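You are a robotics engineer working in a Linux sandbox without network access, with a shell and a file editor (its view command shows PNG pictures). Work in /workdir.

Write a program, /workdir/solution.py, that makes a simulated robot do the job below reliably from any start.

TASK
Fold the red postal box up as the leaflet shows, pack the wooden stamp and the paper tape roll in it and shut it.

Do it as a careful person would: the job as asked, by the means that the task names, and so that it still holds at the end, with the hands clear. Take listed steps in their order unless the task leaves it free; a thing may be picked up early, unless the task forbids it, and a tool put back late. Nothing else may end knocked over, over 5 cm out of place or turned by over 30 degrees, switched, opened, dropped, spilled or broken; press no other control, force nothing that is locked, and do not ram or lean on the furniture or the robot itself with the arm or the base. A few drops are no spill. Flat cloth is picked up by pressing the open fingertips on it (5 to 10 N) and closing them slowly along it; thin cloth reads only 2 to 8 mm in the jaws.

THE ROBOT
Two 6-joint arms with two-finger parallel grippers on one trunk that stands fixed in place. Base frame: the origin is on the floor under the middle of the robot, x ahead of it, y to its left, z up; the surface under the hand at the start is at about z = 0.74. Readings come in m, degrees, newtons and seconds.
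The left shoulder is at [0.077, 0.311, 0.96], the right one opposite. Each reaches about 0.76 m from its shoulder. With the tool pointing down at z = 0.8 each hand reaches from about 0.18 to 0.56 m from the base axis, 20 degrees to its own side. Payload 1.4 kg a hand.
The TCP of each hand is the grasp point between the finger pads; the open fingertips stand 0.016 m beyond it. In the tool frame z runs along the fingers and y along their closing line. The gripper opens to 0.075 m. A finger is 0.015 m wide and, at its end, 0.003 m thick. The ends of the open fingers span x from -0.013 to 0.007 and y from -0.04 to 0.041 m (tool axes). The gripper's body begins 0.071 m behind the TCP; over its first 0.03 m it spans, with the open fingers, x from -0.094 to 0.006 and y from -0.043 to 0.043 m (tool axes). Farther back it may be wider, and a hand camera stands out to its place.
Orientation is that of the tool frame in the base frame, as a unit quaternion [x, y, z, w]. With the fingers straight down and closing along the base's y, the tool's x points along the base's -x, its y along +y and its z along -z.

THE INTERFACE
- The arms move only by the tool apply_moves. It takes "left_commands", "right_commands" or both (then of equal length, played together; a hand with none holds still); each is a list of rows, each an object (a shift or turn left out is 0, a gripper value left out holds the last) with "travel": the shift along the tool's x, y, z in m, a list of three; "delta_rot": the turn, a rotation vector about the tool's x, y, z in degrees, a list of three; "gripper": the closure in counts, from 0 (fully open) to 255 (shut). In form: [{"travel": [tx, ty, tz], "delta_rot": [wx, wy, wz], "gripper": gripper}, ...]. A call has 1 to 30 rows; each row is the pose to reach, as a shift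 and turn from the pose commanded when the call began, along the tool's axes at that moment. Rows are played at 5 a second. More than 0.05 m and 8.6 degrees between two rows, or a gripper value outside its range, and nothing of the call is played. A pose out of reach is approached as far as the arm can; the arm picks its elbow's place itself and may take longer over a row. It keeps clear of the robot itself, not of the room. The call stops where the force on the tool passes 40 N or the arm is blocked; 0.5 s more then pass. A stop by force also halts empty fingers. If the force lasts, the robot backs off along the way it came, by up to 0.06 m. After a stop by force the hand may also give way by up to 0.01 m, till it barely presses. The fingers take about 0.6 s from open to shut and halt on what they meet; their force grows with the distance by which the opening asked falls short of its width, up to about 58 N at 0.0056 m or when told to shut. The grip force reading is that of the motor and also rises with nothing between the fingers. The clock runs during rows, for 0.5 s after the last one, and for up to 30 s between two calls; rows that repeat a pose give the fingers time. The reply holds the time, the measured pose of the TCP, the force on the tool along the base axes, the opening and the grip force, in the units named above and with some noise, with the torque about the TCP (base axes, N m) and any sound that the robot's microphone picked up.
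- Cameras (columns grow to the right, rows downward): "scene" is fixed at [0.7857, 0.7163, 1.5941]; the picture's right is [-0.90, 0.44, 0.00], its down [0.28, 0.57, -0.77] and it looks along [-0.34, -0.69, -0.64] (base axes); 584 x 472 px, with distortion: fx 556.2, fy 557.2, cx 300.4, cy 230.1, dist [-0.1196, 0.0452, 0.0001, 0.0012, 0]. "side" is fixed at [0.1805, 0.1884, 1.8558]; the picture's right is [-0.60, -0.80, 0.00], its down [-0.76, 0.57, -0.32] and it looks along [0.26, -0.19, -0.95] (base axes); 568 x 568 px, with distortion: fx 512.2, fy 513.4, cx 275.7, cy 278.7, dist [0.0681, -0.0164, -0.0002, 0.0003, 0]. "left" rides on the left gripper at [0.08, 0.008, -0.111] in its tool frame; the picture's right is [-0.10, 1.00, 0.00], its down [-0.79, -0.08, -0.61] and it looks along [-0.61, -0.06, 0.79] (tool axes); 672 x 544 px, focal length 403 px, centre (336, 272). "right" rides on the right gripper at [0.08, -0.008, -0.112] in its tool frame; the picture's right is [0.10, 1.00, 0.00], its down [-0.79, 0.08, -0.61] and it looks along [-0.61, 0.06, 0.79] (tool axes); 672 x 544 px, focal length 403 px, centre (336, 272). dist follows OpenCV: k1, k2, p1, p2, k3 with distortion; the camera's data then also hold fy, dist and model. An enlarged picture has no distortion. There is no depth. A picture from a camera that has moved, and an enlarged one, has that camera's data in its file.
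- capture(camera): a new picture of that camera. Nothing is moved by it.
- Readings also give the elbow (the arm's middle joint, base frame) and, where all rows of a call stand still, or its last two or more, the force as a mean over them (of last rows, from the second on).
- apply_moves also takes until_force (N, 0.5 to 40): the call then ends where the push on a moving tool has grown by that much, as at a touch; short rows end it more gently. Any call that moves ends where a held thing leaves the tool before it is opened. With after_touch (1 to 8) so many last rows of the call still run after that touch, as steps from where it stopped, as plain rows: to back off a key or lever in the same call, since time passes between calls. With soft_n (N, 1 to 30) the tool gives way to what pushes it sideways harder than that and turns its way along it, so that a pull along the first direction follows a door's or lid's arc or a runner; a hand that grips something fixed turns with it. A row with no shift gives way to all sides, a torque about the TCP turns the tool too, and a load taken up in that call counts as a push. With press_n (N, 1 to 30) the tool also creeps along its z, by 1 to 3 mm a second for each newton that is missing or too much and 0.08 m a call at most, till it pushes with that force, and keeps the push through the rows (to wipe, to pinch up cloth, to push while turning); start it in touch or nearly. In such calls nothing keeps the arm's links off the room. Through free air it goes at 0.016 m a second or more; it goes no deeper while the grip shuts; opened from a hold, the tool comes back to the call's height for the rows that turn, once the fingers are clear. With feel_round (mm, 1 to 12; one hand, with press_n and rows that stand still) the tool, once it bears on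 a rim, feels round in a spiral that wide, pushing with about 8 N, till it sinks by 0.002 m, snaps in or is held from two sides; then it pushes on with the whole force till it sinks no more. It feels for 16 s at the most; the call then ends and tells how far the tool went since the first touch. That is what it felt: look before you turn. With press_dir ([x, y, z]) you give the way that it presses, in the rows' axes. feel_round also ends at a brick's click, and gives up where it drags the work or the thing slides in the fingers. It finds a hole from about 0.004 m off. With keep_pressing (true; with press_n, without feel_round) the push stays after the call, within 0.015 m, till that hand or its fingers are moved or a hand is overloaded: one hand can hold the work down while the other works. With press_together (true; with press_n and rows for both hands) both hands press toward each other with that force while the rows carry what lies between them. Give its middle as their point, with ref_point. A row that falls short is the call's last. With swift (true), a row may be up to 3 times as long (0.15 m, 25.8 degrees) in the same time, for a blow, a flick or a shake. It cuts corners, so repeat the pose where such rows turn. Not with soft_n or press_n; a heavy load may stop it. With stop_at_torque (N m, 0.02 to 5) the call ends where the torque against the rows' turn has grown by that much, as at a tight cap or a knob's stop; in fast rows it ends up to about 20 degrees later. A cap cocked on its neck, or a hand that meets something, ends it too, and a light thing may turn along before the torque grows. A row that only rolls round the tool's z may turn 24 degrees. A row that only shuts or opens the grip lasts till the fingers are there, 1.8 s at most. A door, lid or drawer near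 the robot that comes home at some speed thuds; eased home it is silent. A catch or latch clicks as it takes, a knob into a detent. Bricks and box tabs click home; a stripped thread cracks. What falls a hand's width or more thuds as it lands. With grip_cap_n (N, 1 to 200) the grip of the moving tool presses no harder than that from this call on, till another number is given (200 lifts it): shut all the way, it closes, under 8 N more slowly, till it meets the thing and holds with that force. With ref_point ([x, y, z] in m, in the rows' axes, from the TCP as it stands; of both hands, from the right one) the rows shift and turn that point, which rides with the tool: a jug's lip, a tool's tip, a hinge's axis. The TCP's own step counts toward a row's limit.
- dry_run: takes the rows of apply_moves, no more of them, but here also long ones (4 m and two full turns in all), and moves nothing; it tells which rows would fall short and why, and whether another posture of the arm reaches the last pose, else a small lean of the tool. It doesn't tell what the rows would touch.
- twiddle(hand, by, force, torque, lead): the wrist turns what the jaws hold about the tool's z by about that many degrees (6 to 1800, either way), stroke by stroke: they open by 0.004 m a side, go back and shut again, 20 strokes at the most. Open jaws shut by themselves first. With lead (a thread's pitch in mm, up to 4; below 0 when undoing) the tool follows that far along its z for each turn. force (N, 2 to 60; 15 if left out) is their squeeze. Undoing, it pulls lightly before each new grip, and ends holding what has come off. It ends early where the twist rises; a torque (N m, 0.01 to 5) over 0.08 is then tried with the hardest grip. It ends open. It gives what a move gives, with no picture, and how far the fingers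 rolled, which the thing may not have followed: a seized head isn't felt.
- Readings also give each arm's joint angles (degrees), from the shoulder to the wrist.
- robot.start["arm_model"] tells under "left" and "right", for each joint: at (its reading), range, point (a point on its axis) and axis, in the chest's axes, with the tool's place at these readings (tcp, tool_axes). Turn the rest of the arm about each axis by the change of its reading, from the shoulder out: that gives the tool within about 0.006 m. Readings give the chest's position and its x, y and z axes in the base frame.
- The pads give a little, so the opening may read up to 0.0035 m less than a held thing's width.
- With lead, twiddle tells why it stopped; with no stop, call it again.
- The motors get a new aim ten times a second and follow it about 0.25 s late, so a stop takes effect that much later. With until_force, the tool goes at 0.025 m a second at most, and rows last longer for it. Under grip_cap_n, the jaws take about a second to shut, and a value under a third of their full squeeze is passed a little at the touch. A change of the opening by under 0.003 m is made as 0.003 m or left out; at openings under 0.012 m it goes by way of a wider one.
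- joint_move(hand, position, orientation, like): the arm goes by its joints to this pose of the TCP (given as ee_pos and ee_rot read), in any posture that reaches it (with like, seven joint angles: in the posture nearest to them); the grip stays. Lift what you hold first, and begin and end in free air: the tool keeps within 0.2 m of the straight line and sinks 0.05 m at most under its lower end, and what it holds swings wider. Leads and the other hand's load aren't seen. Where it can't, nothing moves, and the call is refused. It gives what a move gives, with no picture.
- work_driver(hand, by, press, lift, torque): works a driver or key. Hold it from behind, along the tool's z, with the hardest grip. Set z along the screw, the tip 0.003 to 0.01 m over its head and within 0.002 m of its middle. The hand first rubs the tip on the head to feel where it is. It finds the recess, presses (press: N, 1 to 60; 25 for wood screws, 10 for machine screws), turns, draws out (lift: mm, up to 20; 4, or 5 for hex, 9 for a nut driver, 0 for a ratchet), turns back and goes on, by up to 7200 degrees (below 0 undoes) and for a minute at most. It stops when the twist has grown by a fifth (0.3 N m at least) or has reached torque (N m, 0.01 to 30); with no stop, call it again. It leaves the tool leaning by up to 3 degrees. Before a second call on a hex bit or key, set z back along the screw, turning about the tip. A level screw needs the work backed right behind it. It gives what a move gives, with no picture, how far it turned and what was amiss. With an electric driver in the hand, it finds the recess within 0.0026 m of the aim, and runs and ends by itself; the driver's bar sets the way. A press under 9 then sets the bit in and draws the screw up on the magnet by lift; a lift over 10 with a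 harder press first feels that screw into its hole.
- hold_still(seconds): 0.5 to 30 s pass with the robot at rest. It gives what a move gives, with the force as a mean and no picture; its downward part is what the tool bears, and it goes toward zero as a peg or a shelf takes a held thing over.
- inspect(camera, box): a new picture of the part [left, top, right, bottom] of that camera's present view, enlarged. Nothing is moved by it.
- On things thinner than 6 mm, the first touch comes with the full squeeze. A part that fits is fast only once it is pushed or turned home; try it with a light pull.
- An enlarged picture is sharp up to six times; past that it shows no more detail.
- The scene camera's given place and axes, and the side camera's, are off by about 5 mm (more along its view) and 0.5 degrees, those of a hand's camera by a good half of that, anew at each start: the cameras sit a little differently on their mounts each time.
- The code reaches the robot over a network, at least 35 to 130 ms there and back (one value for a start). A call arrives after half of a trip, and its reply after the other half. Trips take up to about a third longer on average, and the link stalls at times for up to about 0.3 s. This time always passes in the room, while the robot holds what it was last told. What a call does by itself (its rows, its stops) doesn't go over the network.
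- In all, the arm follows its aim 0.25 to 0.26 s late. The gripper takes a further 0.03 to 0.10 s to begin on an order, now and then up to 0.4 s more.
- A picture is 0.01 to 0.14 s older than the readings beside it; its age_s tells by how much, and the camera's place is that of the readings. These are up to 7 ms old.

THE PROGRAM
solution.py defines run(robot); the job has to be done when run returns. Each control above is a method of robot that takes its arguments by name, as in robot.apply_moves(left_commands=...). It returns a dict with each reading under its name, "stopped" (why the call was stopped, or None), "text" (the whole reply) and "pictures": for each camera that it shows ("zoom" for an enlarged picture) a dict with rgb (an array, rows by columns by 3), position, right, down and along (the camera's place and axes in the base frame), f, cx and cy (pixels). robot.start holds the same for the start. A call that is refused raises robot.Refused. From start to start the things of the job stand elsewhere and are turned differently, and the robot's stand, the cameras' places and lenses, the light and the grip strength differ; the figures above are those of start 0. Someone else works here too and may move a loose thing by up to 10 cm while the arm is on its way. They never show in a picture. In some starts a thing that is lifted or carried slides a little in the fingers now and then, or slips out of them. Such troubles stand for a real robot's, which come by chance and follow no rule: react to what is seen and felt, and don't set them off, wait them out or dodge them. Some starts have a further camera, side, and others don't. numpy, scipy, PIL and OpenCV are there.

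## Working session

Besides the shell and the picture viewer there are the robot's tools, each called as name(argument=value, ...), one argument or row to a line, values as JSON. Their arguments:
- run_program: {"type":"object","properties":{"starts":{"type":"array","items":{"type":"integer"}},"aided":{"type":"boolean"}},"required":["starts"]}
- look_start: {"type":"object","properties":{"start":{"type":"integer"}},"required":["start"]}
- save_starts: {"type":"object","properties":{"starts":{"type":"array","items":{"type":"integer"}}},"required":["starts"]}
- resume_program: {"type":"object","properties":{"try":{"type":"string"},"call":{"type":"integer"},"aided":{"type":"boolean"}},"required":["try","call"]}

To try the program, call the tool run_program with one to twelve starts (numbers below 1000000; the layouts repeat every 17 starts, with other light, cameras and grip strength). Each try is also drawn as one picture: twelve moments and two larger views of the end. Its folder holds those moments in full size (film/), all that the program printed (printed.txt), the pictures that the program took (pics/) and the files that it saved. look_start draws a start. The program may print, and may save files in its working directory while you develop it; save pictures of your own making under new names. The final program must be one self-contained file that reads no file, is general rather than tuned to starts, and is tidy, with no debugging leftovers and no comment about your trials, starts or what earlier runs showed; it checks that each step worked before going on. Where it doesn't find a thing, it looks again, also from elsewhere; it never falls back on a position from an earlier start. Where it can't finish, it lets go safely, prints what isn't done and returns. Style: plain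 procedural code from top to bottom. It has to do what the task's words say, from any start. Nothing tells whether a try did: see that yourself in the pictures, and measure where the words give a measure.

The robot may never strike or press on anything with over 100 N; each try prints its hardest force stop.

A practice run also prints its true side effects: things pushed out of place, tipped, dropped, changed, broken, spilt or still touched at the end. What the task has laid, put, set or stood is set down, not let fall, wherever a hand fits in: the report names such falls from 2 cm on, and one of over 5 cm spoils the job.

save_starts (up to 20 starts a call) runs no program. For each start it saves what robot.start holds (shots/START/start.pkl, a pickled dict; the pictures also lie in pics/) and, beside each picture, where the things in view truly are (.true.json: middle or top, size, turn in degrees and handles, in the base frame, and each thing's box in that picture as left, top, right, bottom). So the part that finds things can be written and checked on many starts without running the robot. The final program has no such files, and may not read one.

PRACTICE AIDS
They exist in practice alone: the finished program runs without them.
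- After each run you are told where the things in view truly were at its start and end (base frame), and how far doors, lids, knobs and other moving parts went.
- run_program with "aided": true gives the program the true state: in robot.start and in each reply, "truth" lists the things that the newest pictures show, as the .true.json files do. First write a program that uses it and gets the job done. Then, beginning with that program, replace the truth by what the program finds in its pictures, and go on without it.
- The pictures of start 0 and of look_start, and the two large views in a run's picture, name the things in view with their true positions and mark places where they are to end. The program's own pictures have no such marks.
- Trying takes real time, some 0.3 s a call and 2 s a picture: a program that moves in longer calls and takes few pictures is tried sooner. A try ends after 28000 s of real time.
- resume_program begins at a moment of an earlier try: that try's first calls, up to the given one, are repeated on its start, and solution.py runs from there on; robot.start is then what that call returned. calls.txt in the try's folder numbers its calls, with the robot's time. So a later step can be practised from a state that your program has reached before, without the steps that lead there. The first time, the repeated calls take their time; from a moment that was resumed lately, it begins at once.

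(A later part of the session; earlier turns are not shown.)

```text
truly, parts that move: red postal box right front ear turns from 90 (shut) to 0 (open) degrees: -0 at the start, -23.6 to 152.1 on the way, 89.6 at the end; red postal box right side turns from 90 (shut) to 0 (open) degrees: -0 at the start, -0.1 to 144.6 on the way, 89.1 at the end; red postal box front wall turns from 90 (shut) to 0 (open) degrees: -0 at the start, -0 to 90.7 on the way, 89.4 at the end; red postal box wall top turns from 90 (shut) to 0 (open) degrees: -0 at the start, -0 to 98.3 on the way, 89 at the end; red postal box inner wall turns from 90 (shut) to 0 (open) degrees: 0 at the start, 0 to 107.4 on the way, 90.1 at the end; red postal box right back ear turns from 90 (shut) to 0 (open) degrees: 0 at the start, -23.6 to 151.3 on the way, 84.3 at the end; red postal box left side turns from 90 (shut) to 0 (open) degrees: -0 at the start, -0.1 to 143.8 on the way, 89.1 at the end; red postal box left front ear turns from 90 (shut) to 0 (open) degrees: -0 at the start, -21.3 to 152.6 on the way, 89.6 at the end
Stopped: the left wing panel is not folded. Not done: folding the flap and the wings; packing the stamp and the tape; shutting the lid

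start 57: the program ran to its end; ended at 704 s after 361 calls; force stops 0; side effects: none; picture: runs/058_start57/film.png
truly, at the start (base frame, m): red postal box middle [0.399, -0.035, 0.741], turned -74.0 degrees; wooden stamp middle [0.409, 0.202, 0.749], turned -27.0 degrees; red postal box inside top [0.4, -0.035, 0.743], turned -74.0 degrees; paper tape roll middle [0.395, -0.272, 0.749], turned 82.0 degrees; red postal box right front ear middle [0.338, -0.163, 0.741], turned to -0.0 degrees (shut 90.0, open 0.0)
truly, at the end (base frame, m): red postal box middle [0.326, 0.003, 0.741], turned -90.0 degrees; wooden stamp middle [0.332, 0.035, 0.752], turned -45.0 degrees; red postal box inside top [0.327, 0.003, 0.743], turned -90.0 degrees; paper tape roll middle [0.332, -0.032, 0.752], turned 124.0 degrees; red postal box left side middle [0.326, 0.085, 0.766], turned to 89.6 degrees (shut 90.0, open 0.0); red postal box right side middle [0.325, -0.079, 0.766], turned to 89.6 degrees (shut 90.0, open 0.0); red postal box left lid wing middle [0.33, 0.081, 0.768], turned to 87.8 degrees (shut 90.0, open 0.0); red postal box right lid wing middle [0.329, -0.075, 0.768], turned to 87.8 degrees (shut 90.0, open 0.0); red postal box left front ear middle [0.26, 0.056, 0.766], turned to 89.6 degrees (shut 90.0, open 0.0); red postal box right front ear middle [0.259, -0.049, 0.766], turned to 89.6 degrees (shut 90.0, open 0.0); red postal box left back ear middle [0.392, 0.057, 0.766], turned to 89.5 degrees (shut 90.0, open 0.0); red postal box right back ear middle [0.391, -0.052, 0.766], turned to 89.5 degrees (shut 90.0, open 0.0); red postal box wall top middle [0.26, 0.004, 0.79], turned to 89.2 degrees (shut 90.0, open 0.0); red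 postal box lid middle [0.331, 0.003, 0.786], turned to 93.7 degrees (shut 90.0, open 0.0); red postal box inner wall middle [0.263, 0.004, 0.766], turned to 89.9 degrees (shut 90.0, open 0.0); red postal box front wall middle [0.256, 0.004, 0.766], turned to 89.4 degrees (shut 90.0, open 0.0)
truly, parts that move: red postal box right front ear turns from 90 (shut) to 0 (open) degrees: -0 at the start, -28.5 to 154.3 on the way, 89.6 at the end; red postal box right side turns from 90 (shut) to 0 (open) degrees: -0 at the start, -0.1 to 146.9 on the way, 89.6 at the end; red postal box inner wall turns from 90 (shut) to 0 (open) degrees: -0 at the start, -0 to 109.6 on the way, 89.9 at the end; red postal box wall top turns from 90 (shut) to 0 (open) degrees: -0 at the start, -0 to 98.3 on the way, 89.2 at the end; red postal box front wall turns from 90 (shut) to 0 (open) degrees: -0 at the start, -0 to 90.6 on the way, 89.4 at the end; red postal box left side turns from 90 (shut) to 0 (open) degrees: -0 at the start, -0.1 to 146.7 on the way, 89.6 at the end; red postal box left back ear turns from 90 (shut) to 0 (open) degrees: 0 at the start, -27.9 to 151.6 on the way, 89.5 at the end; red postal box left front ear turns from 90 (shut) to 0 (open) degrees: -0 at the start, -27.9 to 154.3 on the way, 89.6 at the end
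The box is folded, packed and shut.

start 58: the program ran to its end; ended at 750 s after 386 calls; force stops 0; side effects: none; picture: runs/058_start58/film.png
truly, at the start (base frame, m): red postal box middle [0.345, -0.131, 0.741], turned -74.0 degrees; wooden stamp middle [0.348, 0.16, 0.749], turned 21.0 degrees; red postal box inside top [0.347, -0.131, 0.743], turned -74.0 degrees; paper tape roll middle [0.344, -0.333, 0.749], turned 90.0 degrees; red postal box left side middle [0.316, -0.03, 0.741], turned to -0.0 degrees (shut 90.0, open 0.0); red postal box left front ear middle [0.225, -0.057, 0.741], turned to -0.0 degrees (shut 90.0, open 0.0); red postal box left back ear middle [0.405, -0.004, 0.741], turned to 0.0 degrees (shut 90.0, open 0.0); red postal box right front ear middle [0.284, -0.259, 0.741], turned to -0.0 degrees (shut 90.0, open 0.0); red postal box right side middle [0.375, -0.233, 0.741], turned to -0.0 degrees (shut 90.0, open 0.0); red postal box front wall middle [0.256, -0.157, 0.741], turned to -0.0 degrees (shut 90.0, open 0.0); red postal box wall top middle [0.229, -0.165, 0.741], turned to -0.0 degrees (shut 90.0, open 0.0); red postal box inner wall middle [0.203, -0.173, 0.741], turned to 0.0 degrees (shut 90.0, open 0.0); red postal box back wall middle [0.435, -0.105, 0.741], turned to -0.0 degrees (shut 90.0, open 0.0); red postal box left lid wing middle [0.496, 0.011, 0.741], turned to 0.0 degrees (shut 90.0, open 0.0); red postal box right back ear middle [0.464, -0.207, 0.741], turned to 0.0 degrees (shut 90.0, open 0.0); red postal box lid middle [0.519, -0.081, 0.741], turned to 0.0 degrees (shut 90.0, open 0.0)
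truly, at the end (base frame, m): red postal box middle [0.322, -0.005, 0.741], turned -90.0 degrees; wooden stamp middle [0.33, 0.027, 0.752], turned -43.0 degrees; red postal box inside top [0.324, -0.005, 0.743], turned -90.0 degrees; paper tape roll middle [0.331, -0.038, 0.752], turned 133.0 degrees; red postal box left side middle [0.321, 0.077, 0.766], turned to 89.5 degrees (shut 90.0, open 0.0); red postal box right side middle [0.322, -0.086, 0.766], turned to 89.5 degrees (shut 90.0, open 0.0); red postal box right lid wing middle [0.325, -0.082, 0.768], turned to 87.8 degrees (shut 90.0, open 0.0); red postal box left lid wing middle [0.324, 0.072, 0.768], turned to 90.5 degrees (shut 90.0, open 0.0); red postal box right front ear middle [0.256, -0.058, 0.766], turned to 89.6 degrees (shut 90.0, open 0.0); red postal box left front ear middle [0.256, 0.047, 0.766], turned to 89.6 degrees (shut 90.0, open 0.0); red postal box left back ear middle [0.387, 0.05, 0.766], turned to 89.6 degrees (shut 90.0, open 0.0); red postal box right back ear middle [0.388, -0.059, 0.766], turned to 89.6 degrees (shut 90.0, open 0.0); red postal box wall top middle [0.256, -0.005, 0.79], turned to 89.2 degrees (shut 90.0, open 0.0); red postal box lid middle [0.327, -0.005, 0.786], turned to 93.0 degrees (shut 90.0, open 0.0); red postal box inner wall middle [0.26, -0.005, 0.766], turned to 89.9 degrees (shut 90.0, open 0.0); red postal box front wall middle [0.253, -0.005, 0.766], turned to 89.4 degrees (shut 90.0, open 0.0)
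truly, parts that move: red postal box left side turns from 90 (shut) to 0 (open) degrees: -0 at the start, -0.1 to 144.5 on the way, 89.5 at the end; red postal box left front ear turns from 90 (shut) to 0 (open) degrees: -0 at the start, -23.2 to 154.1 on the way, 89.6 at the end; red postal box left back ear turns from 90 (shut) to 0 (open) degrees: 0 at the start, -23.1 to 153.5 on the way, 89.6 at the end; red postal box right front ear turns from 90 (shut) to 0 (open) degrees: -0 at the start, -29.6 to 153.5 on the way, 89.6 at the end; red postal box right side turns from 90 (shut) to 0 (open) degrees: -0 at the start, -0.2 to 147.1 on the way, 89.5 at the end; red postal box front wall turns from 90 (shut) to 0 (open) degrees: -0 at the start, -0 to 90.6 on the way, 89.4 at the end; red postal box wall top turns from 90 (shut) to 0 (open) degrees: -0 at the start, -0 to 98.3 on the way, 89.2 at the end; red postal box inner wall turns from 90 (shut) to 0 (open) degrees: 0 at the start, 0 to 107.9 on the way, 89.9 at the end
The box is folded, packed and shut.

start 59: the program ran to its end; ended at 751 s after 365 calls; force stops 0; side effects: none; picture: runs/058_start59/film.png
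truly, at the start (base frame, m): red postal box middle [0.364, -0.018, 0.741], turned -103.0 degrees; wooden stamp middle [0.376, 0.206, 0.749], turned -4.0 degrees; red postal box inside top [0.366, -0.018, 0.743], turned -103.0 degrees; paper tape roll middle [0.413, -0.249, 0.749], turned 94.0 degrees; red postal box right side middle [0.34, -0.12, 0.741], turned to -0.0 degrees (shut 90.0, open 0.0); red postal box right back ear middle [0.43, -0.141, 0.741], turned to 0.0 degrees (shut 90.0, open 0.0); red postal box right front ear middle [0.248, -0.099, 0.741], turned to -0.0 degrees (shut 90.0, open 0.0); red postal box right lid wing middle [0.522, -0.152, 0.741], turned to 0.0 degrees (shut 90.0, open 0.0); red postal box back wall middle [0.455, -0.039, 0.741], turned to -0.0 degrees (shut 90.0, open 0.0); red postal box front wall middle [0.273, 0.004, 0.741], turned to -0.0 degrees (shut 90.0, open 0.0); red postal box wall top middle [0.247, 0.01, 0.741], turned to -0.0 degrees (shut 90.0, open 0.0); red postal box lid middle [0.541, -0.059, 0.741], turned to 0.0 degrees (shut 90.0, open 0.0); red postal box inner wall middle [0.22, 0.016, 0.741], turned to 0.0 degrees (shut 90.0, open 0.0); red postal box left side middle [0.388, 0.085, 0.741], turned to -0.0 degrees (shut 90.0, open 0.0); red postal box left back ear middle [0.479, 0.064, 0.741], turned to 0.0 degrees (shut 90.0, open 0.0); red postal box lid flap middle [0.622, -0.078, 0.741], turned to 0.0 degrees (shut 90.0, open 0.0)
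truly, at the end (base frame, m): red postal box middle [0.329, 0.001, 0.741], turned -90.0 degrees; wooden stamp middle [0.336, 0.033, 0.752], turned -45.0 degrees; red postal box inside top [0.331, 0.001, 0.743], turned -90.0 degrees; paper tape roll middle [0.335, -0.034, 0.752], turned 125.0 degrees; red postal box left side middle [0.33, 0.083, 0.766], turned to 89.5 degrees (shut 90.0, open 0.0); red postal box left lid wing middle [0.333, 0.079, 0.768], turned to 87.8 degrees (shut 90.0, open 0.0); red postal box right side middle [0.329, -0.081, 0.766], turned to 89.5 degrees (shut 90.0, open 0.0); red postal box right lid wing middle [0.332, -0.077, 0.768], turned to 87.8 degrees (shut 90.0, open 0.0); red postal box left front ear middle [0.264, 0.054, 0.766], turned to 89.6 degrees (shut 90.0, open 0.0); red postal box right front ear middle [0.263, -0.051, 0.766], turned to 89.6 degrees (shut 90.0, open 0.0); red postal box left back ear middle [0.396, 0.055, 0.766], turned to 89.7 degrees (shut 90.0, open 0.0); red postal box right back ear middle [0.395, -0.054, 0.766], turned to 89.7 degrees (shut 90.0, open 0.0); red postal box wall top middle [0.263, 0.001, 0.79], turned to 88.9 degrees (shut 90.0, open 0.0); red postal box lid middle [0.334, 0.001, 0.786], turned to 92.8 degrees (shut 90.0, open 0.0); red postal box inner wall middle [0.267, 0.001, 0.766], turned to 90.3 degrees (shut 90.0, open 0.0); red postal box front wall middle [0.26, 0.001, 0.766], turned to 89.4 degrees (shut 90.0, open 0.0)
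truly, parts that move: red postal box right side turns from 90 (shut) to 0 (open) degrees: -0 at the start, -0.1 to 147.4 on the way, 89.5 at the end; red postal box right back ear turns from 90 (shut) to 0 (open) degrees: 0 at the start, -31.1 to 154.8 on the way, 89.7 at the end; red postal box right front ear turns from 90 (shut) to 0 (open) degrees: -0 at the start, -31.1 to 153.4 on the way, 89.6 at the end; red postal box right lid wing turns from 90 (shut) to 0 (open) degrees: 0 at the start, 0 to 145.2 on the way, 87.8 at the end; red postal box back wall turns from 90 (shut) to 0 (open) degrees: -0 at the start, -1.3 to 90.5 on the way, 90.1 at the end; red postal box front wall turns from 90 (shut) to 0 (open) degrees: -0 at the start, -0 to 90.6 on the way, 89.4 at the end; red postal box wall top turns from 90 (shut) to 0 (open) degrees: -0 at the start, -0 to 98.3 on the way, 88.9 at the end; red postal box lid turns from 90 (shut) to 0 (open) degrees: 0 at the start, -0.7 to 92.8 on the way, 92.8 at the end
The box is folded, packed and shut.
```

```bash
cd /workdir; cat runs/058_start56/printed.txt; tail -80 runs/058_start56/calls.txt | cut -c1-200; wc -l src/*.py
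```

```text
Stopped: the left wing panel is not folded. Not done: folding the flap and the wings; packing the stamp and the tape; shutting the lid
273 541.7 s capture
274 546.5 s apply_moves
275 547.7 s apply_moves
276 549.3 s apply_moves
277 550.9 s apply_moves
278 552.2 s apply_moves
279 553.6 s apply_moves
280 554.8 s apply_moves
281 556.0 s apply_moves
282 559.8 s apply_moves
283 559.9 s capture
284 560.0 s capture
285 563.7 s apply_moves
286 564.9 s apply_moves
287 567.5 s apply_moves
288 569.2 s apply_moves
289 571.2 s apply_moves
290 572.8 s apply_moves
291 573.8 s apply_moves
292 574.9 s apply_moves
293 575.9 s apply_moves
294 576.9 s apply_moves
295 577.9 s apply_moves
296 578.8 s apply_moves
297 579.8 s apply_moves
298 580.8 s apply_moves
299 581.5 s apply_moves
300 590.1 s hold_still
301 592.3 s apply_moves
302 593.6 s apply_moves
303 596.0 s apply_moves
304 597.2 s apply_moves
305 600.8 s apply_moves
306 600.8 s capture
307 601.0 s capture
308 605.8 s apply_moves
309 607.1 s apply_moves
310 609.7 s apply_moves
311 611.5 s apply_moves
312 613.4 s apply_moves
313 615.0 s apply_moves
314 616.0 s apply_moves
315 617.0 s apply_moves
316 617.9 s apply_moves
317 618.9 s apply_moves
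318 619.9 s apply_moves
319 620.8 s apply_moves
320 621.6 s apply_moves
321 630.1 s hold_still
322 632.3 s apply_moves
323 633.7 s apply_moves
324 636.1 s apply_moves
325 637.2 s apply_moves
326 640.8 s apply_moves
327 640.9 s capture
328 641.0 s capture
329 645.9 s apply_moves
330 647.1 s apply_moves
331 649.7 s apply_moves
332 651.5 s apply_moves
333 653.5 s apply_moves
334 655.1 s apply_moves
335 656.0 s apply_moves
336 657.2 s apply_moves
337 658.2 s apply_moves
338 659.1 s apply_moves
339 660.1 s apply_moves
340 661.1 s apply_moves
341 662.1 s apply_moves
342 662.8 s apply_moves
343 671.4 s hold_still
344 673.6 s apply_moves
345 674.9 s apply_moves
346 677.3 s apply_moves
347 678.5 s apply_moves
348 682.1 s apply_moves
349 682.2 s capture
350 682.3 s capture
351 685.2 s apply_moves
352 689.0 s apply_moves
   617 src/a.py
   454 src/b.py
   476 src/c.py
   219 src/d.py
    98 src/dbg.py
  1863 src/sol_dev.py
  1720 src/sol_final.py
  5447 total
```

View /workdir/runs/058_start56/film.png

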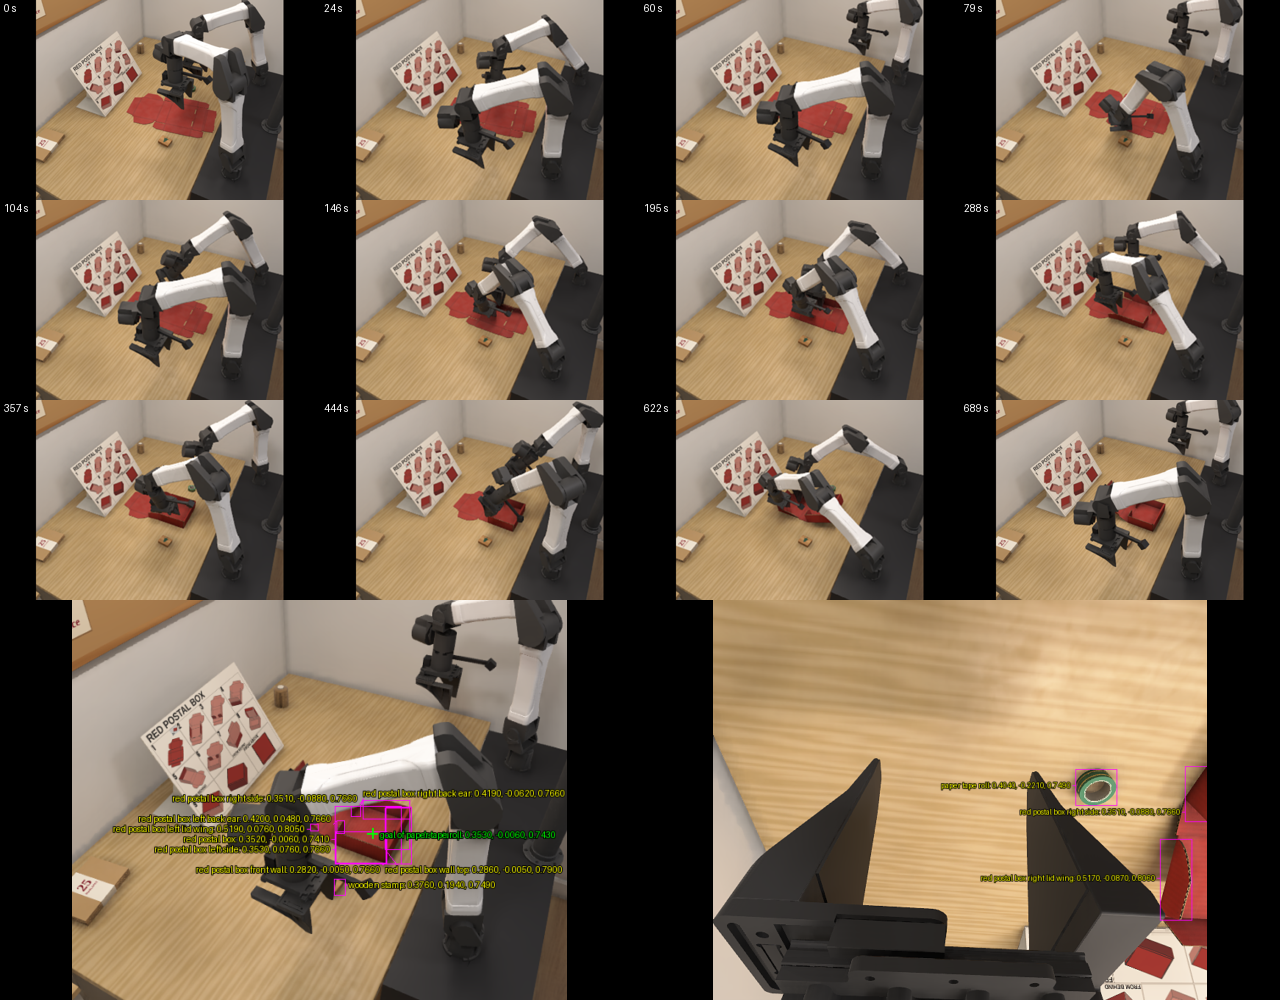

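```bash
cd /workdir && cat src/c.py
```

```text
# ---------------------------------------------------------------- Moving the box

def drag(to, down):
    """Slide the flat blank to this place, held by its side edges between fingertips that bear so hard on the table."""
    box, holds = STATE["box"], {}
    for h, s in SIGN.items():
        for x, ahead in itertools.product((35, 10, 55), (0, 12, 24, -10)):
            G = holds[h] = at_box((x, s * 130.6, 0.5), lean(np.hypot(ahead, 14), [ahead, -s * 14]), BACK)
            if all(reaches(h, T, 8) and clears_bench(h, T) for T in (G, raised(G, 50), to @ inv(box) @ G)):
                break

    def wide(out, up):
        return {h: shifted(holds[h], (0, s * out, up)) for h, s in SIGN.items()}

    def squeeze(*forces):
        return {h: [np.array([0, -s * inward, -downward]) for inward, downward in forces] for h, s in SIGN.items()}

    reach_in(wide(9, 50), {h: 0 for h in HANDS})
    move(wide(9, 5), hold=1)
    move(wide(8, 0), step=0.002, hold=4, push=squeeze(*[(0, share * (down + 1)) for share in (0, 0, 0, 0.3, 0.7, 1)]))
    move(holds, step=0.003, hold=8, push=squeeze(*[(inward, down + 1) for inward in (1, 2, 3, 4, 5, 6, 6)], (6, down)))
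    log(tline(), where("left"), where("right"))  #D
    need(lag("left")[1] - lag("right")[1] < 22, "the fingers rode over the card's edge")

    steps = max(steps_between(G, to @ inv(box) @ G, 0.01, 2.5) for G in holds.values())
    path = [inv(box) @ blend(box, to, t) for t in np.linspace(0, 1, steps + 1)[1:]]
    force = {h: forces[0] for h, forces in squeeze((6, down)).items()}
    move({h: [box @ T @ inv(box) @ holds[h] for T in path] for h in HANDS}, hold=3,
         push={h: [T[:3, :3] @ force[h] for T in path] for h in HANDS})
    STATE["box"], holds = to, {h: to @ inv(box) @ holds[h] for h in HANDS}

    extra = {h: np.zeros(3) for h in HANDS}
    for _ in range(3):
        log(tline(), where("left"), where("right"))  #D
        behind = {h: np.array([lag(h)[0], (lag("left")[1] + lag("right")[1]) / 2, 0]) for h in HANDS}
        if np.abs(list(behind.values())).max() < 4:
            break
        extra = {h: np.clip(extra[h] + 0.12 * behind[h], -6, 6) for h in HANDS}
        move(holds, push={h: force[h] + extra[h] for h in HANDS}, hold=3)
    holds = {h: shifted(holds[h], lag(h) * [-1, 0, 0]) for h in HANDS}
    move(holds, push=squeeze((4, 0), (2, 0), (0, 0)), hold=2)
    move({h: [wide(8, 4)[h], wide(12, 50)[h]] for h in HANDS})


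def take_sides(x, pitch):
    """Pinch the two upright sides at this place along them; returns the hands' poses."""
    holds, p = {}, np.radians(pitch)
    for h, s in SIGN.items():
        as_if_flat = tool([x / 1000, s * 0.102, HALF], (np.sin(p), -s * np.cos(p), 0), BACK)
        holds[h] = STATE["box"] @ panel_poses({h + " side": 88})[h + " side"] @ as_if_flat
    reach_in({h: raised(holds[h], 55) for h in HANDS}, {h: 40 for h in HANDS})
    move(holds, hold=2)
    move(holds, grips={h: 255 for h in HANDS}, hold=4)
    log(tline(), where("left"), where("right"))  #D
    need(min(map(opening, HANDS)) > 0.4, "the sides are not in the jaws")
    return holds


def leave_sides():
    holds = {h: goal(h) for h in HANDS}
    move(holds, grips={h: counts(30) for h in HANDS}, hold=3)
    move({h: raised(holds[h], 55) for h in HANDS})


def carry(to):
    """Slide the box to this place by its sides."""
    holds = take_sides(10, 8)
    move({h: to @ inv(STATE["box"]) @ holds[h] for h in HANDS}, step=0.012, degrees=3, hold=3)
    STATE["box"] = to
    log(tline(), where("left"), where("right"))  #D
    leave_sides()


# ---------------------------------------------------------------- Folding

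def tipped(holds, angles, hinge, slide):
    """The hands' paths as the box is tipped through these angles about an edge of its floor, which slides by so many mm."""
    origin, box = np.array([hinge / 1000, 0, HALF]), STATE["box"]
    tips = [twist(np.array([along / 1000, 0, 0, 0, np.sign(hinge) * np.radians(a), 0]), origin)
            for a, along in zip(angles, slide * np.asarray(angles) ** 2)]
    return {h: [box @ T @ inv(box) @ holds[h] for T in tips] for h in HANDS}


def tip_front():
    """Crease the front wall by tipping the box onto it, so that its edge afterwards stands off the table."""
    holds, slide = take_sides(36, -5), 52 / 68 ** 2
    for first, last in ((0, 30), (30, 68)):
        move(tipped(holds, np.linspace(first, last, 7)[1:], -69.2, slide), push={h: [0, 0, -2.5] for h in HANDS}, hold=3)
        log(tline(), where("left"), where("right"))  #D
    move(tipped(holds, np.linspace(68, 0, 12), -69.2, slide), hold=2)
    leave_sides()


def tip_back():
    """Crease the back wall in the same way."""
    holds, slide = take_sides(42, 42), -65 / 72 ** 2
    move(tipped(holds, np.linspace(0, 72, 13)[1:], 69.2, slide), push={h: [0, 0, -2] for h in HANDS}, hold=12)
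    log(tline(), where("left"), where("right"))  #D
    move(tipped(holds, np.linspace(72, 0, 12), 69.2, slide), hold=2)
    leave_sides()


def fold_side(h):
    """Lift a side by pushing on its edge, get a finger under it and fold it well past upright."""
    o, s = OTHER[h], SIGN[h]
    rest, inward, gap = STATE["angles"][h + " side"], [0, -s, 0], 42
    holder = at_box((0, -s * 20, 2), lean(27, [0, s]), BACK)

    def finger(y, z, tilt):
        return pad_at((0, s * y, z), lean(tilt, inward), BACK, inward, gap)

    def under(a, out=0):
        tilt = np.interp(a, [60, 100, 140], [30, 25, 27])
        r, deep = np.interp(a, [60, 90], [46.8, 32]), np.interp(a, [15, 30, 60, 90], [8, 12, 12, 0])
        c, t = np.radians(a), np.radians(tilt)
        return finger(out + 81.6 + r * np.cos(c) + 1.4 * np.sin(c) - deep * np.sin(t),
                      1.4 + r * np.sin(c) - 1.4 * np.cos(c) - deep * np.cos(t), tilt)

    def force(a):
        c, along = np.radians(a), np.interp(a, [15, 30, 60], [4, 2.5, 0])
        across = np.interp(a, [15, 30, 90, 135, 150], [2.5, 4.5, 5, 5, 14])
        return [0, -s * (along * np.cos(c) + across * np.sin(c)), across * np.cos(c) - along * np.sin(c)]

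    first = max(15, rest - 4)
    start = finger(137, 6, 7) if rest < 11 else under(first, 15)
    reach_in({o: raised(holder, 75), h: raised(start, 64)}, {o: 0, h: gap})
    move({o: raised(holder, 8), h: start}, hold=1)
    if rest < 11:
        move({o: holder, h: finger(136, 0, 7)}, step=0.003, hold=5,
             push={o: ramp([0, 0, -22], wait=3), h: ramp([0, 0, -6], wait=3)})
        move({o: holder, h: finger(128, 0, 7)}, step=0.002, hold=4,
             push={o: ramp([0, s * 7, -22], [0, 0, -22], wait=4), h: ramp([0, -s * 15, -6], [0, 0, -6], wait=4)})
        log(where(o), where(h))  #D
        edge = [finger(81.6 + 46.8 * np.cos(a), 46.8 * np.sin(a), 7) for a in np.radians([10, 20, 30, 40, 48, 54, 54, 54])]
        forces = [[0, -s * f, up] for f, up in ((15, 3), (15, 3), (14, 2), (12, 1), (9, 1), (7, 1), (5, 0), (3, 0), (0, 0))]
        move({h: edge + [finger(135, 42, 12)]}, step=0.03, push={h: forces}, hold=1)
        log(tline(), where(h))  #D
        move({o: holder, h: [finger(144, 16, 30), finger(138, 5, 30)]}, step=0.015, push={o: [0, 0, -22]}, hold=1)
    else:
        pin(o, holder, [0, 0, -22])
    move({o: holder, h: under(first)}, step=0.004, hold=2,
         push={o: ramp([0, s * 3, -22], [0, 0, -22], wait=3), h: ramp([0, -s * 4, 0.5], wait=3, n=3)})
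    log(tline(), where(h))  #D
    angles = np.linspace(first, 150, int((150 - first) / 5) + 1)
    move({h: [under(a) for a in angles]}, push={h: [force(a) for a in angles]}, step=0.03, degrees=8)
    call("hold_still", seconds=14)
    log(tline(), where(h))  #D
    move({h: [under(a) for a in range(140, 74, -13)] + [finger(115, 75, 20)]}, step=0.03, degrees=8)
    unpin(o)


def fold_ear(h, end):
    """Sweep a front or back ear in, far past square, while the other hand pins the floor."""
    o, s = OTHER[h], SIGN[h]
    name, is_front = f"{h} {end} ear", end == "front"
    if is_front:
        holder = at_box((54, -s * 25, 2), lean(27, [-10, s * 25]), -heading(s * 5))
    else:
        holder = at_box((-25, -s * 33, 2), lean(18, [0, s]), -heading(-s * 5))

    def behind(a, clear=0):
        angles = {h + " side": 88 if is_front else 89, name: a}
        ahead = np.array([(1 if is_front else -1) * np.sin(np.radians(a)), -s * np.cos(np.radians(a)), 0])
        if is_front:
            T = at_box(spot(name, angles, (-108, s * np.interp(a, [20, 90], [93, 112]))), lean(22, ahead), -heading(s * 52))
        else:
            T = at_box(spot(name, angles, (104, s * 108)), lean(14, [0.6, -s]), -heading(s * 10))
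        return shifted(touching(name, angles, T), -clear * ahead)

    before, over, last = (12, 55, 80) if is_front else (10, 45, 78)
    first = STATE["angles"][name] - before
    reach_in({o: raised(holder, 75), h: raised(behind(first, 14), over)}, {o: 0, h: 0})
    move({o: raised(holder, 8), h: behind(first, 10)}, hold=1)
    pin(o, holder, [0, 0, -18])
    move({h: [behind(a) for a in np.arange(160, first, -7)[::-1]]}, hold=12)
    log(tline(), where(h))  #D
    move({h: [behind(a) for a in range(140, 79, -12)] + [behind(last, 3), raised(behind(last, 3), 40)]})
    unpin(o)


def follow(h, rows, chunk=3):
    """Push along rows of (pose, force, gap), a few at a time, harder where the tool trails, and go with the box if it creeps."""
    extra = np.zeros(3)
    for i in range(0, len(rows), chunk):
        poses, forces, gaps = zip(*rows[i:i + chunk])
        move({h: [crept(OTHER[h]) @ T for T in poses]}, step=0.05, degrees=12,
             push={h: np.array(forces) + extra}, grips={h: [counts(gap) for gap in gaps]})
        extra = np.clip(extra + 0.12 * lag(h), -3, 3)
        log(tline(), where(h), extra.round(1), on_card(h))  #D


def roll_over(h):
    """Raise the front wall, roll the inner wall over the ears and down, and press its tabs into the slots."""
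    o, s = OTHER[h], SIGN[h]
    front, top, inner = (STATE["angles"][name] for name in ("front", "top", "inner"))
    holder = at_box((42, -s * 36, 2), lean(20, [0, s]), -heading(s * 10))

    def contact(a, b, c):
        """Fingertip place and tilt behind the inner wall's edge, with the three creases at these angles."""
        slope = a + b + c
        tilt = np.interp(slope, [30, 60, 90, 185, 215], [0, 15, 20, 14, 0])
        inward = np.radians(max(slope, 99 - tilt))
        edge = spot("inner", dict(front=a, top=b, inner=c), (-170, s * 42, 0))
        return edge + 14 * np.array([np.cos(inward), 0, -np.sin(inward)]) + [np.interp(slope, [130, 180], [-2.2, 0]), 0, 1.5], tilt

    def jaws(p, tilt, gap):
        R = turn([0, -1, 0], tilt) @ frame(lean(14, [0, -s]), [0, s, 0])
        return pad_at(p, R[:, 2], R[:, 0], BACK, gap)

    def row(a, b, c, force, gap):
        return jaws(*contact(a, b, c), gap), force, gap

    def across(slope):
        return np.array([np.sin(np.radians(slope)), 0, np.cos(np.radians(slope))])

    def span(b, c):
        return contact(90, b, c)[0][0] + 72

    wide = 70 if top > 35 else 0
    start = shifted(jaws(*contact(front, top, inner), wide), -9 * across(max(90, front + top + inner)))
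    reach_in({o: raised(holder, 75), h: raised(start, 55)}, {o: 0, h: wide})
    move({o: raised(holder, 8), h: start}, hold=1)
    pin(o, holder, [0, 0, -22])

    # One finger leads the inner wall over; its mate comes down outside the front wall, and the two close on both walls.
    if wide:
        states = np.linspace([front, top + 3, inner + 3, wide], [90, 86, 60, span(86, 60)], 12)
        follow(h, [row(a, b, c, 4.5 * across(a + b + c - 22), gap) for a, b, c, gap in states])
        inner = 52
    else:
        follow(h, [row(a, top + 4, inner + 3, 3 * across(a + (top + inner) / 2), 0) for a in np.linspace(front, 90, 10)], 5)
        inner = max(inner, 10)
        follow(h, [row(90, b, inner, 5 * across(90 + b + inner) + [0.8, 0, 0], gap)
                   for b, gap in zip(np.linspace(top + 12, 86, 9), np.linspace(12, 100, 9).clip(0, 72))])
        follow(h, [row(90, 88, inner + 2, 6 * across(180 + inner) + [f, 0, 0], gap)
                   for f, gap in zip((1, 1, 2, 3, 4), np.linspace(66, span(88, inner) + 1, 5))], 5)
    follow(h, [row(90, 90, c, [3.5, 0, -1 - 7.5 * np.cos(np.radians(c))], span(90, c))
               for c in np.arange(76, inner + 4, -7)[::-1]])
    for _ in range(3):
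        move({h: crept(o) @ jaws((-41.5, s * 42, 11), 0, 29)}, step=0.004, grips={h: counts(29)}, push={h: [3, 0, -3]}, hold=4)
        log(tline(), where(h), on_card(h))  #D
        bite = crept(o) @ jaws((-61, s * 42, 11), 0, 9.5)
        move({h: bite}, step=0.004, grips={h: 255}, push={h: [3.5, 0, 0]}, hold=7)
        log(tline(), where(h), on_card(h))  #D
        if opening(h) < 11.5:
            break
    if not 7 < opening(h) < 11.5:
        move({h: [shifted(bite, (-10, 0, 10)), shifted(bite, (-10, 0, 80))]}, grips={h: 0})
        unpin(o)
        raise Failed("the inner wall is not in the jaws")

    # With the walls held lightly, the other hand presses on their top till both tabs have clicked.
    move({h: bite}, push={h: [1, 0, 0]}, grips={h: 255}, hold=3, grip_cap_n=10)
    presser = crept(o) @ at_box((-64, -s * 62, 50), lean(27, [-8, s * 26]), -heading(-s * 10))
    unpin(o)
    move({o: [shifted(presser, (60, -s * 25, 30)), raised(presser, 25), raised(presser, 7)]}, hold=1)
    pin(o, presser, [0, 0, -12])
    for force in (18, 23, 28):
        move({o: presser}, push={o: [0, 0, -force]}, hold=5)
        log(force, tline(), STATE["heard"], where(o))  #D
        if STATE["heard"].count("click") > 1:
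            break
    move({h: goal(h)}, grips={h: counts(28)}, hold=4, grip_cap_n=200)
    move({h: [raised(goal(h), 10), backed(raised(goal(h), 10), 70)]}, grips={h: counts(40)})
    unpin(o, 40)


def steer(h, name, finger_at, tangent, a, top, usual):
    """Push a panel round its crease, aiming only a little ahead of where the finger has got to; returns angle and force."""
    extra, force = np.zeros(3), usual
    box, STATE["pinned"] = STATE["box"], tip_of(hand(OTHER[h]))
    trail = []  #D
    for _ in range(22):
        aim = a + np.interp(top - a, [25, 45], [8, 16])
        push = force * tangent((a + aim) / 2)
        move({h: [finger_at((a + aim) / 2), finger_at(aim)]}, push={h: push + extra}, step=0.05, degrees=12)
        STATE["box"] = crept(OTHER[h]) @ box
        last, a = a, max(a - 10, bent_to(name, hand(h, push)))
        if STATE.get("offline"): a = aim  #D
        behind, along = lag(h, push), tangent(a)
        force = np.clip(force + 0.2 * behind @ along, 1, usual + (1 if a > last + 7 else 5))
        extra = np.clip(extra + 0.15 * (behind - along * (behind @ along)), -3, 3)
        trail.append(f"{a:.0f}/{force:.1f}:" + f"{true_angles().get(name, 0):.0f}")  #D
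        if a > top:
            break
    log(*trail, where(h), tline(), STATE["box"][:2, 3] - box[:2, 3])  #D
    return a, force


def fold_lid_panel(h, name):
    """Fold the flap or a wing: the other hand presses the lid down over this hand's finger, which then swings the panel over."""
    o, s = OTHER[h], SIGN[h]
    is_flap, rise, rest = name == "flap", STATE["angles"]["back"], STATE["angles"][name]
    top, first, low, last = (116 if rest > 40 else 110, 44, 9, 46) if is_flap else (148, 32, 15, 74)
    first = max(first, rest - 18)

    def holder(back):
        p = spot("lid", dict(back=back), (198 if is_flap else 185, -s * 22, 2.8))
        return at_box(p - [0, 0, 0.8], lean(27, [0.65, s]), -heading(-s * (50 if is_flap else -5)))

    def finger_at(a):
        if is_flap:
            edge = np.interp(a, [40, 90], [274, 281]), s * np.interp(a, [40, 90, 130], [62.7, 60.6, 55]), 0
            R = frame(lean(np.interp(a, [0, 90, 150], [52, 50, 40]), [0.35, -s]), BACK)
        else:
            edge = 185, s * 116, 0
            R = frame(lean(np.interp(a, [20, 60, 100, 140], [48, 34, 27, 29]), [0.3, -s]), BACK)
        deep = np.interp(a, [40, 70, 120, 160], [22, 20, 13, 10] if is_flap else [21, 17, 14, 10])
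        centre = spot(name, {name: a}, edge) - R @ [6.5, np.sign(R[2, 1]) * (2.2 + deep / 6), 16 - deep]
        T = STATE["box"] @ pose(centre / 1000, R)
        return touching(name, {name: a}, T) if a > 100 else T

    def tangent(a):
        c = np.radians(a)
        return np.array([-np.sin(c), 0, np.cos(c)] if is_flap else [0, -s * np.sin(c), np.cos(c)])

    wedge = raised(finger_at(first), max(0, 3.5 - 1000 * skin(finger_at(first))[:, 2].min()))
    aside = shifted(wedge, (0, s * 35, 4))
    reach_in({o: raised(holder(rise), 45), h: shifted(aside, (0, s * 30, 60))}, {o: 0, h: 0})
    move({o: [raised(holder(rise), 5)] + [holder(b) for b in np.linspace(rise, low, 5)], h: aside}, hold=1)
    move({h: wedge}, step=0.01, hold=2)
    log(tline(), where(o), where(h))  #D
    light = {o: [0, s * 2.5, -3], h: [0, -s * 2.5, 2]}
    firm = {o: [3 if is_flap else 1, s * 2, -20], h: 4 * tangent(first) + [0, -s * 2, 0]}
    move({o: holder(0), h: wedge}, step=0.008, hold=3, push={o: light[o], h: ramp(light[h])})
    move({o: holder(0), h: wedge}, hold=4, push={k: ramp(firm[k], light[k]) for k in HANDS})
    log(tline(), where(o), where(h))  #D
    a, force = steer(h, name, finger_at, tangent, first, top, 7 if is_flap else 5.5)
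    move({h: finger_at(min(a, top + 8))}, push={h: 0.75 * force * tangent(a)})
    call("hold_still", seconds=np.interp(a, [112, 124], [4, 0.5]) if is_flap else 8)
    log(tline(), where(h))  #D
    move({h: [finger_at(a) for a in range(top - 10, last, -14)] + [backed(finger_at(last), 50)]})
    move({o: goal(o)}, push={o: [0, 0, 0]}, hold=1)
    move({o: [holder(b) for b in np.linspace(0, rise + 8, 6)] + [raised(holder(rise + 8), 50)]})


def shut(h):
    """One finger hooks the lid and lays it over; its mate then tucks the flap in, with the other hand as a stop behind the box."""
    o, s = OTHER[h], SIGN[h]
    back, flap = STATE["angles"]["back"], STATE["angles"]["flap"]
    rise = back + STATE["angles"]["lid"]
    holder = at_box((-66, -s * 66, 50), lean(27, [0.25, s]), heading(s * 145))

    def creases(a):
        """How the back wall and the lid share the lid's whole angle."""
        wall = np.interp(a, [rise, min(max(100, rise + 30), max(150, rise + 3))], [back, 90])
        return dict(back=wall, lid=a - wall)

    def on_lid(a, x=208):
        return spot("lid", creases(a), (x, s * 28, 0))

    def fork(p, tilt, aside, gap):
        R = turn([0, -1, 0], tilt) @ frame(lean(aside, [0, -s]), [0, s, 0])
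        return pad_at(p - 6.5 * R[:, 0], R[:, 2], R[:, 0], BACK, gap)

    def hook(a):
        tilt, aside = np.interp(a, [25, 60, 100, 155], [2, -3, -6, 2]), np.interp(a, [60, 120, 155], [46, 36, 33])
        if a >= 96:
            return fork(on_lid(a, np.interp(a, [96, 155], [221, 208])), tilt, aside, 74)
        edge = spot("lid", creases(a), (245, s * np.interp(a, [25, 96], [22, 40]), 0))
        return fork(edge + np.interp(a, [25, 60], [16, 24]) * np.array([np.sin(np.radians(tilt)), -s * 0.5, -1]), tilt, aside, 74)

    def tuck(states, force):
        """Hold lid and flap between the fingers through these pairs of their angles."""
        spans = [on_lid(a) - spot("flap", dict(creases(a), flap=f), (269, s * 28, 0)) for a, f in states]
        poses = [fork(on_lid(a), np.degrees(np.arctan2(d[2], d[0])), 33, np.linalg.norm(d)) for (a, _), d in zip(states, spans)]
        move({h: poses}, grips={h: [counts(np.linalg.norm(d)) for d in spans]}, push={h: force}, hold=2)
        log(force, tline(), where(h), lag(h, force).round(1))  #D

    start = shifted(hook(rise), (12 + max(0, 39 * np.cos(np.radians(rise + flap))), 0, 0))
    reach_in({o: raised(holder, 50), h: raised(start, 75)}, {o: 0, h: 74})
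    move({o: raised(holder, 6), h: start}, hold=1)
    pin(o, holder, [1, 0, -12])
    log(tline(), where(o), where(h))  #D
    angles = np.arange(156, min(rise, 150), -4)[::-1]
    move({h: [hook(a) for a in angles]}, push={h: [[-1.5 * np.sin(c), 0, 1.5 * np.cos(c)] for c in np.radians(angles)]}, hold=1)
    log(tline(), where(h), where(o))  #D

    unpin(o, 30)
    R = turn([0, 1, 0], 8) @ frame(lean(42, [0, s]), [0, -s, 0])
    stop = at_box((86, s * 36, 5), R[:, 2], R[:, 0])
    way_round = [shifted(stop, d) for d in ((18, -s * 200, 60), (18, -s * 60, 15), (12, 0, 10), (0, 0, 5))]
    move({o: [shifted(goal(o), (0, -s * 90, 10))] + way_round}, step=0.03)
    pin(o, stop, [0, 0, -12])
    log(tline(), where(h), where(o))  #D

    tuck([(157, f) for f in np.linspace(min(flap, 70) - 14, 78, 5)], [1.5, 0, -1.5])
    tuck([(157, f) for f in np.linspace(78, 104, 4)], [3, 0, -1.5])
    tuck(np.linspace((157, 104), (167, 99), 5), [3, 0, -3])
    for down in (4.5, 6, 7.5):
        if lag(h)[2] > -0.5:
            break
        tuck([(167, 99)], [3, 0, -down])

    # The finger on the flap comes away, and the one on the lid presses it home.
    gaps = np.linspace(42, 47, 6)
    move({h: [fork(on_lid(167), tilt, 33, gap) for tilt, gap in zip(np.linspace(20, -8, 6), gaps)]}, degrees=8, hold=1,
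         grips={h: [counts(gap) for gap in gaps]}, push={h: ramp([0.5, 0, -3], [2, 0, -3], 6)})
    log(tline(), where(h), where(o))  #D
    move({h: [fork(on_lid(a), -8, 33, 47) for a in np.linspace(168, 181, 8)]}, push={h: ramp([0, 0, -10], [0, 0, -3], 8)}, hold=10)
    log(tline(), where(h), where(o))  #D
    unpin(h, 150)
    unpin(o, 100)


def press_lid(h):
    """Press home a lid whose flap is already in."""
    now, home = (at_box(spot("lid", angles, (222, SIGN[h] * 8, 0)), lean(20, [0, -SIGN[h]]), BACK)
                 for angles in (STATE["angles"], dict(back=90, lid=90)))
    reach_in({h: raised(now, 35)}, {h: 0})
    move({h: raised(now, 4)})
    move({h: home}, step=0.003, push={h: ramp([0, 0, -11], n=10)}, hold=14)
    log(tline(), where(h))  #D
    unpin(h)


# ---------------------------------------------------------------- Moving the stamp and the tape

def grasp(h, name, to):
    """Tool poses to take this thing where it lies and to set it down at another place, and its width in the jaws."""
    at, yaw = STATE["things"][name]
    card, out = cKDTree(folded_edges(STATE["angles"])[1]), outward(h, at)

    def upon(p, ahead, tilt):
        return tool(p + [0, 0, 0.005] + (0.01 * np.tan(np.radians(tilt)) - 0.003) * ahead, lean(tilt, ahead), -ahead)

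    options = []
    for turned, tilt in itertools.product(range(0, 360, 90 if name == "stamp" else 15), (0, 12, 24, 36)):
        ahead, width = heading(yaw + turned), 44 if name == "tape" else 54 if turned % 180 else 42
        if ahead @ out > -0.2:
            take = upon(at, ahead, tilt)
            tight = max(0, 8 - 1000 * card.query(skin(take, 75))[0].min())
            cost = tilt + 0.15 * np.degrees(np.arccos(min(ahead @ out, 1))) + 0.5 * width + 8 * tight
            options.append((cost, take, upon(to, outward(h, to), tilt), width))
    for _, take, put, width in sorted(options, key=lambda option: option[0]):
        if all(reaches(h, T) for T in (take, raised(take, 70), put, raised(put, 70))):
            return take, put, width
    raise Failed(f"the {name} is out of reach")


def shift_thing(name, to, over):
    """Take the stamp or the tape, carry it so many mm high and set it down at this place."""
    things = STATE["things"]
    h = "left" if things[name][0][1] > STATE["box"][1, 3] else "right"
    take, put, width = grasp(h, name, to)
    stand_off({**park_poses(), h: raised(take, 85)})
    for height in (70, 30, 30):
        was = things.pop(name)[0]
        note_things(h, 0.65)
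        need(name in things, f"the {name} is not under the hand")
        take, put, width = grasp(h, name, to)
        if np.linalg.norm(things[name][0] - was) > 0.012 or (height > 30 and goal(h)[:3, 0] @ take[:3, 0] < 0.9):
            move({h: [raised(goal(h), max(1, 70 + 1000 * (take - goal(h))[2, 3])), raised(take, 70)]}, hold=1)
        elif height == 30:
            break
        move({h: raised(take, 30)}, hold=1)
    move({h: take}, hold=2)
    grip(h, 0, 20)
    log(width, where(h), STATE["readings"][h + "_grip_force"])  #D
    del things[name]
    need(abs(opening(h) - width) < 7, f"the {name} is not in the jaws")

    STATE["holding"] = True
    up, across = raised(take, over), raised(put, over)
    has_room = over < 20 or tip_of(take)[1] * SIGN[h] > 0.17
    move({h: [raised(take, 12), blend(up, across, 0.2), across] if has_room else [up, across]}, hold=1)
    need(abs(opening(h) - width) < 7, f"the {name} has slipped")
    move({h: [raised(put, 8), put]}, step=0.012, hold=1)
    move({h: put}, push={h: [0, 0, -2.5]}, hold=2)
    STATE["holding"] = False
    log(where(h))  #D
    grip(h, min(75, width + 16), 200)
    move({h: raised(put, 80)}, hold=1)
    note_things(h, 0.6)
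```

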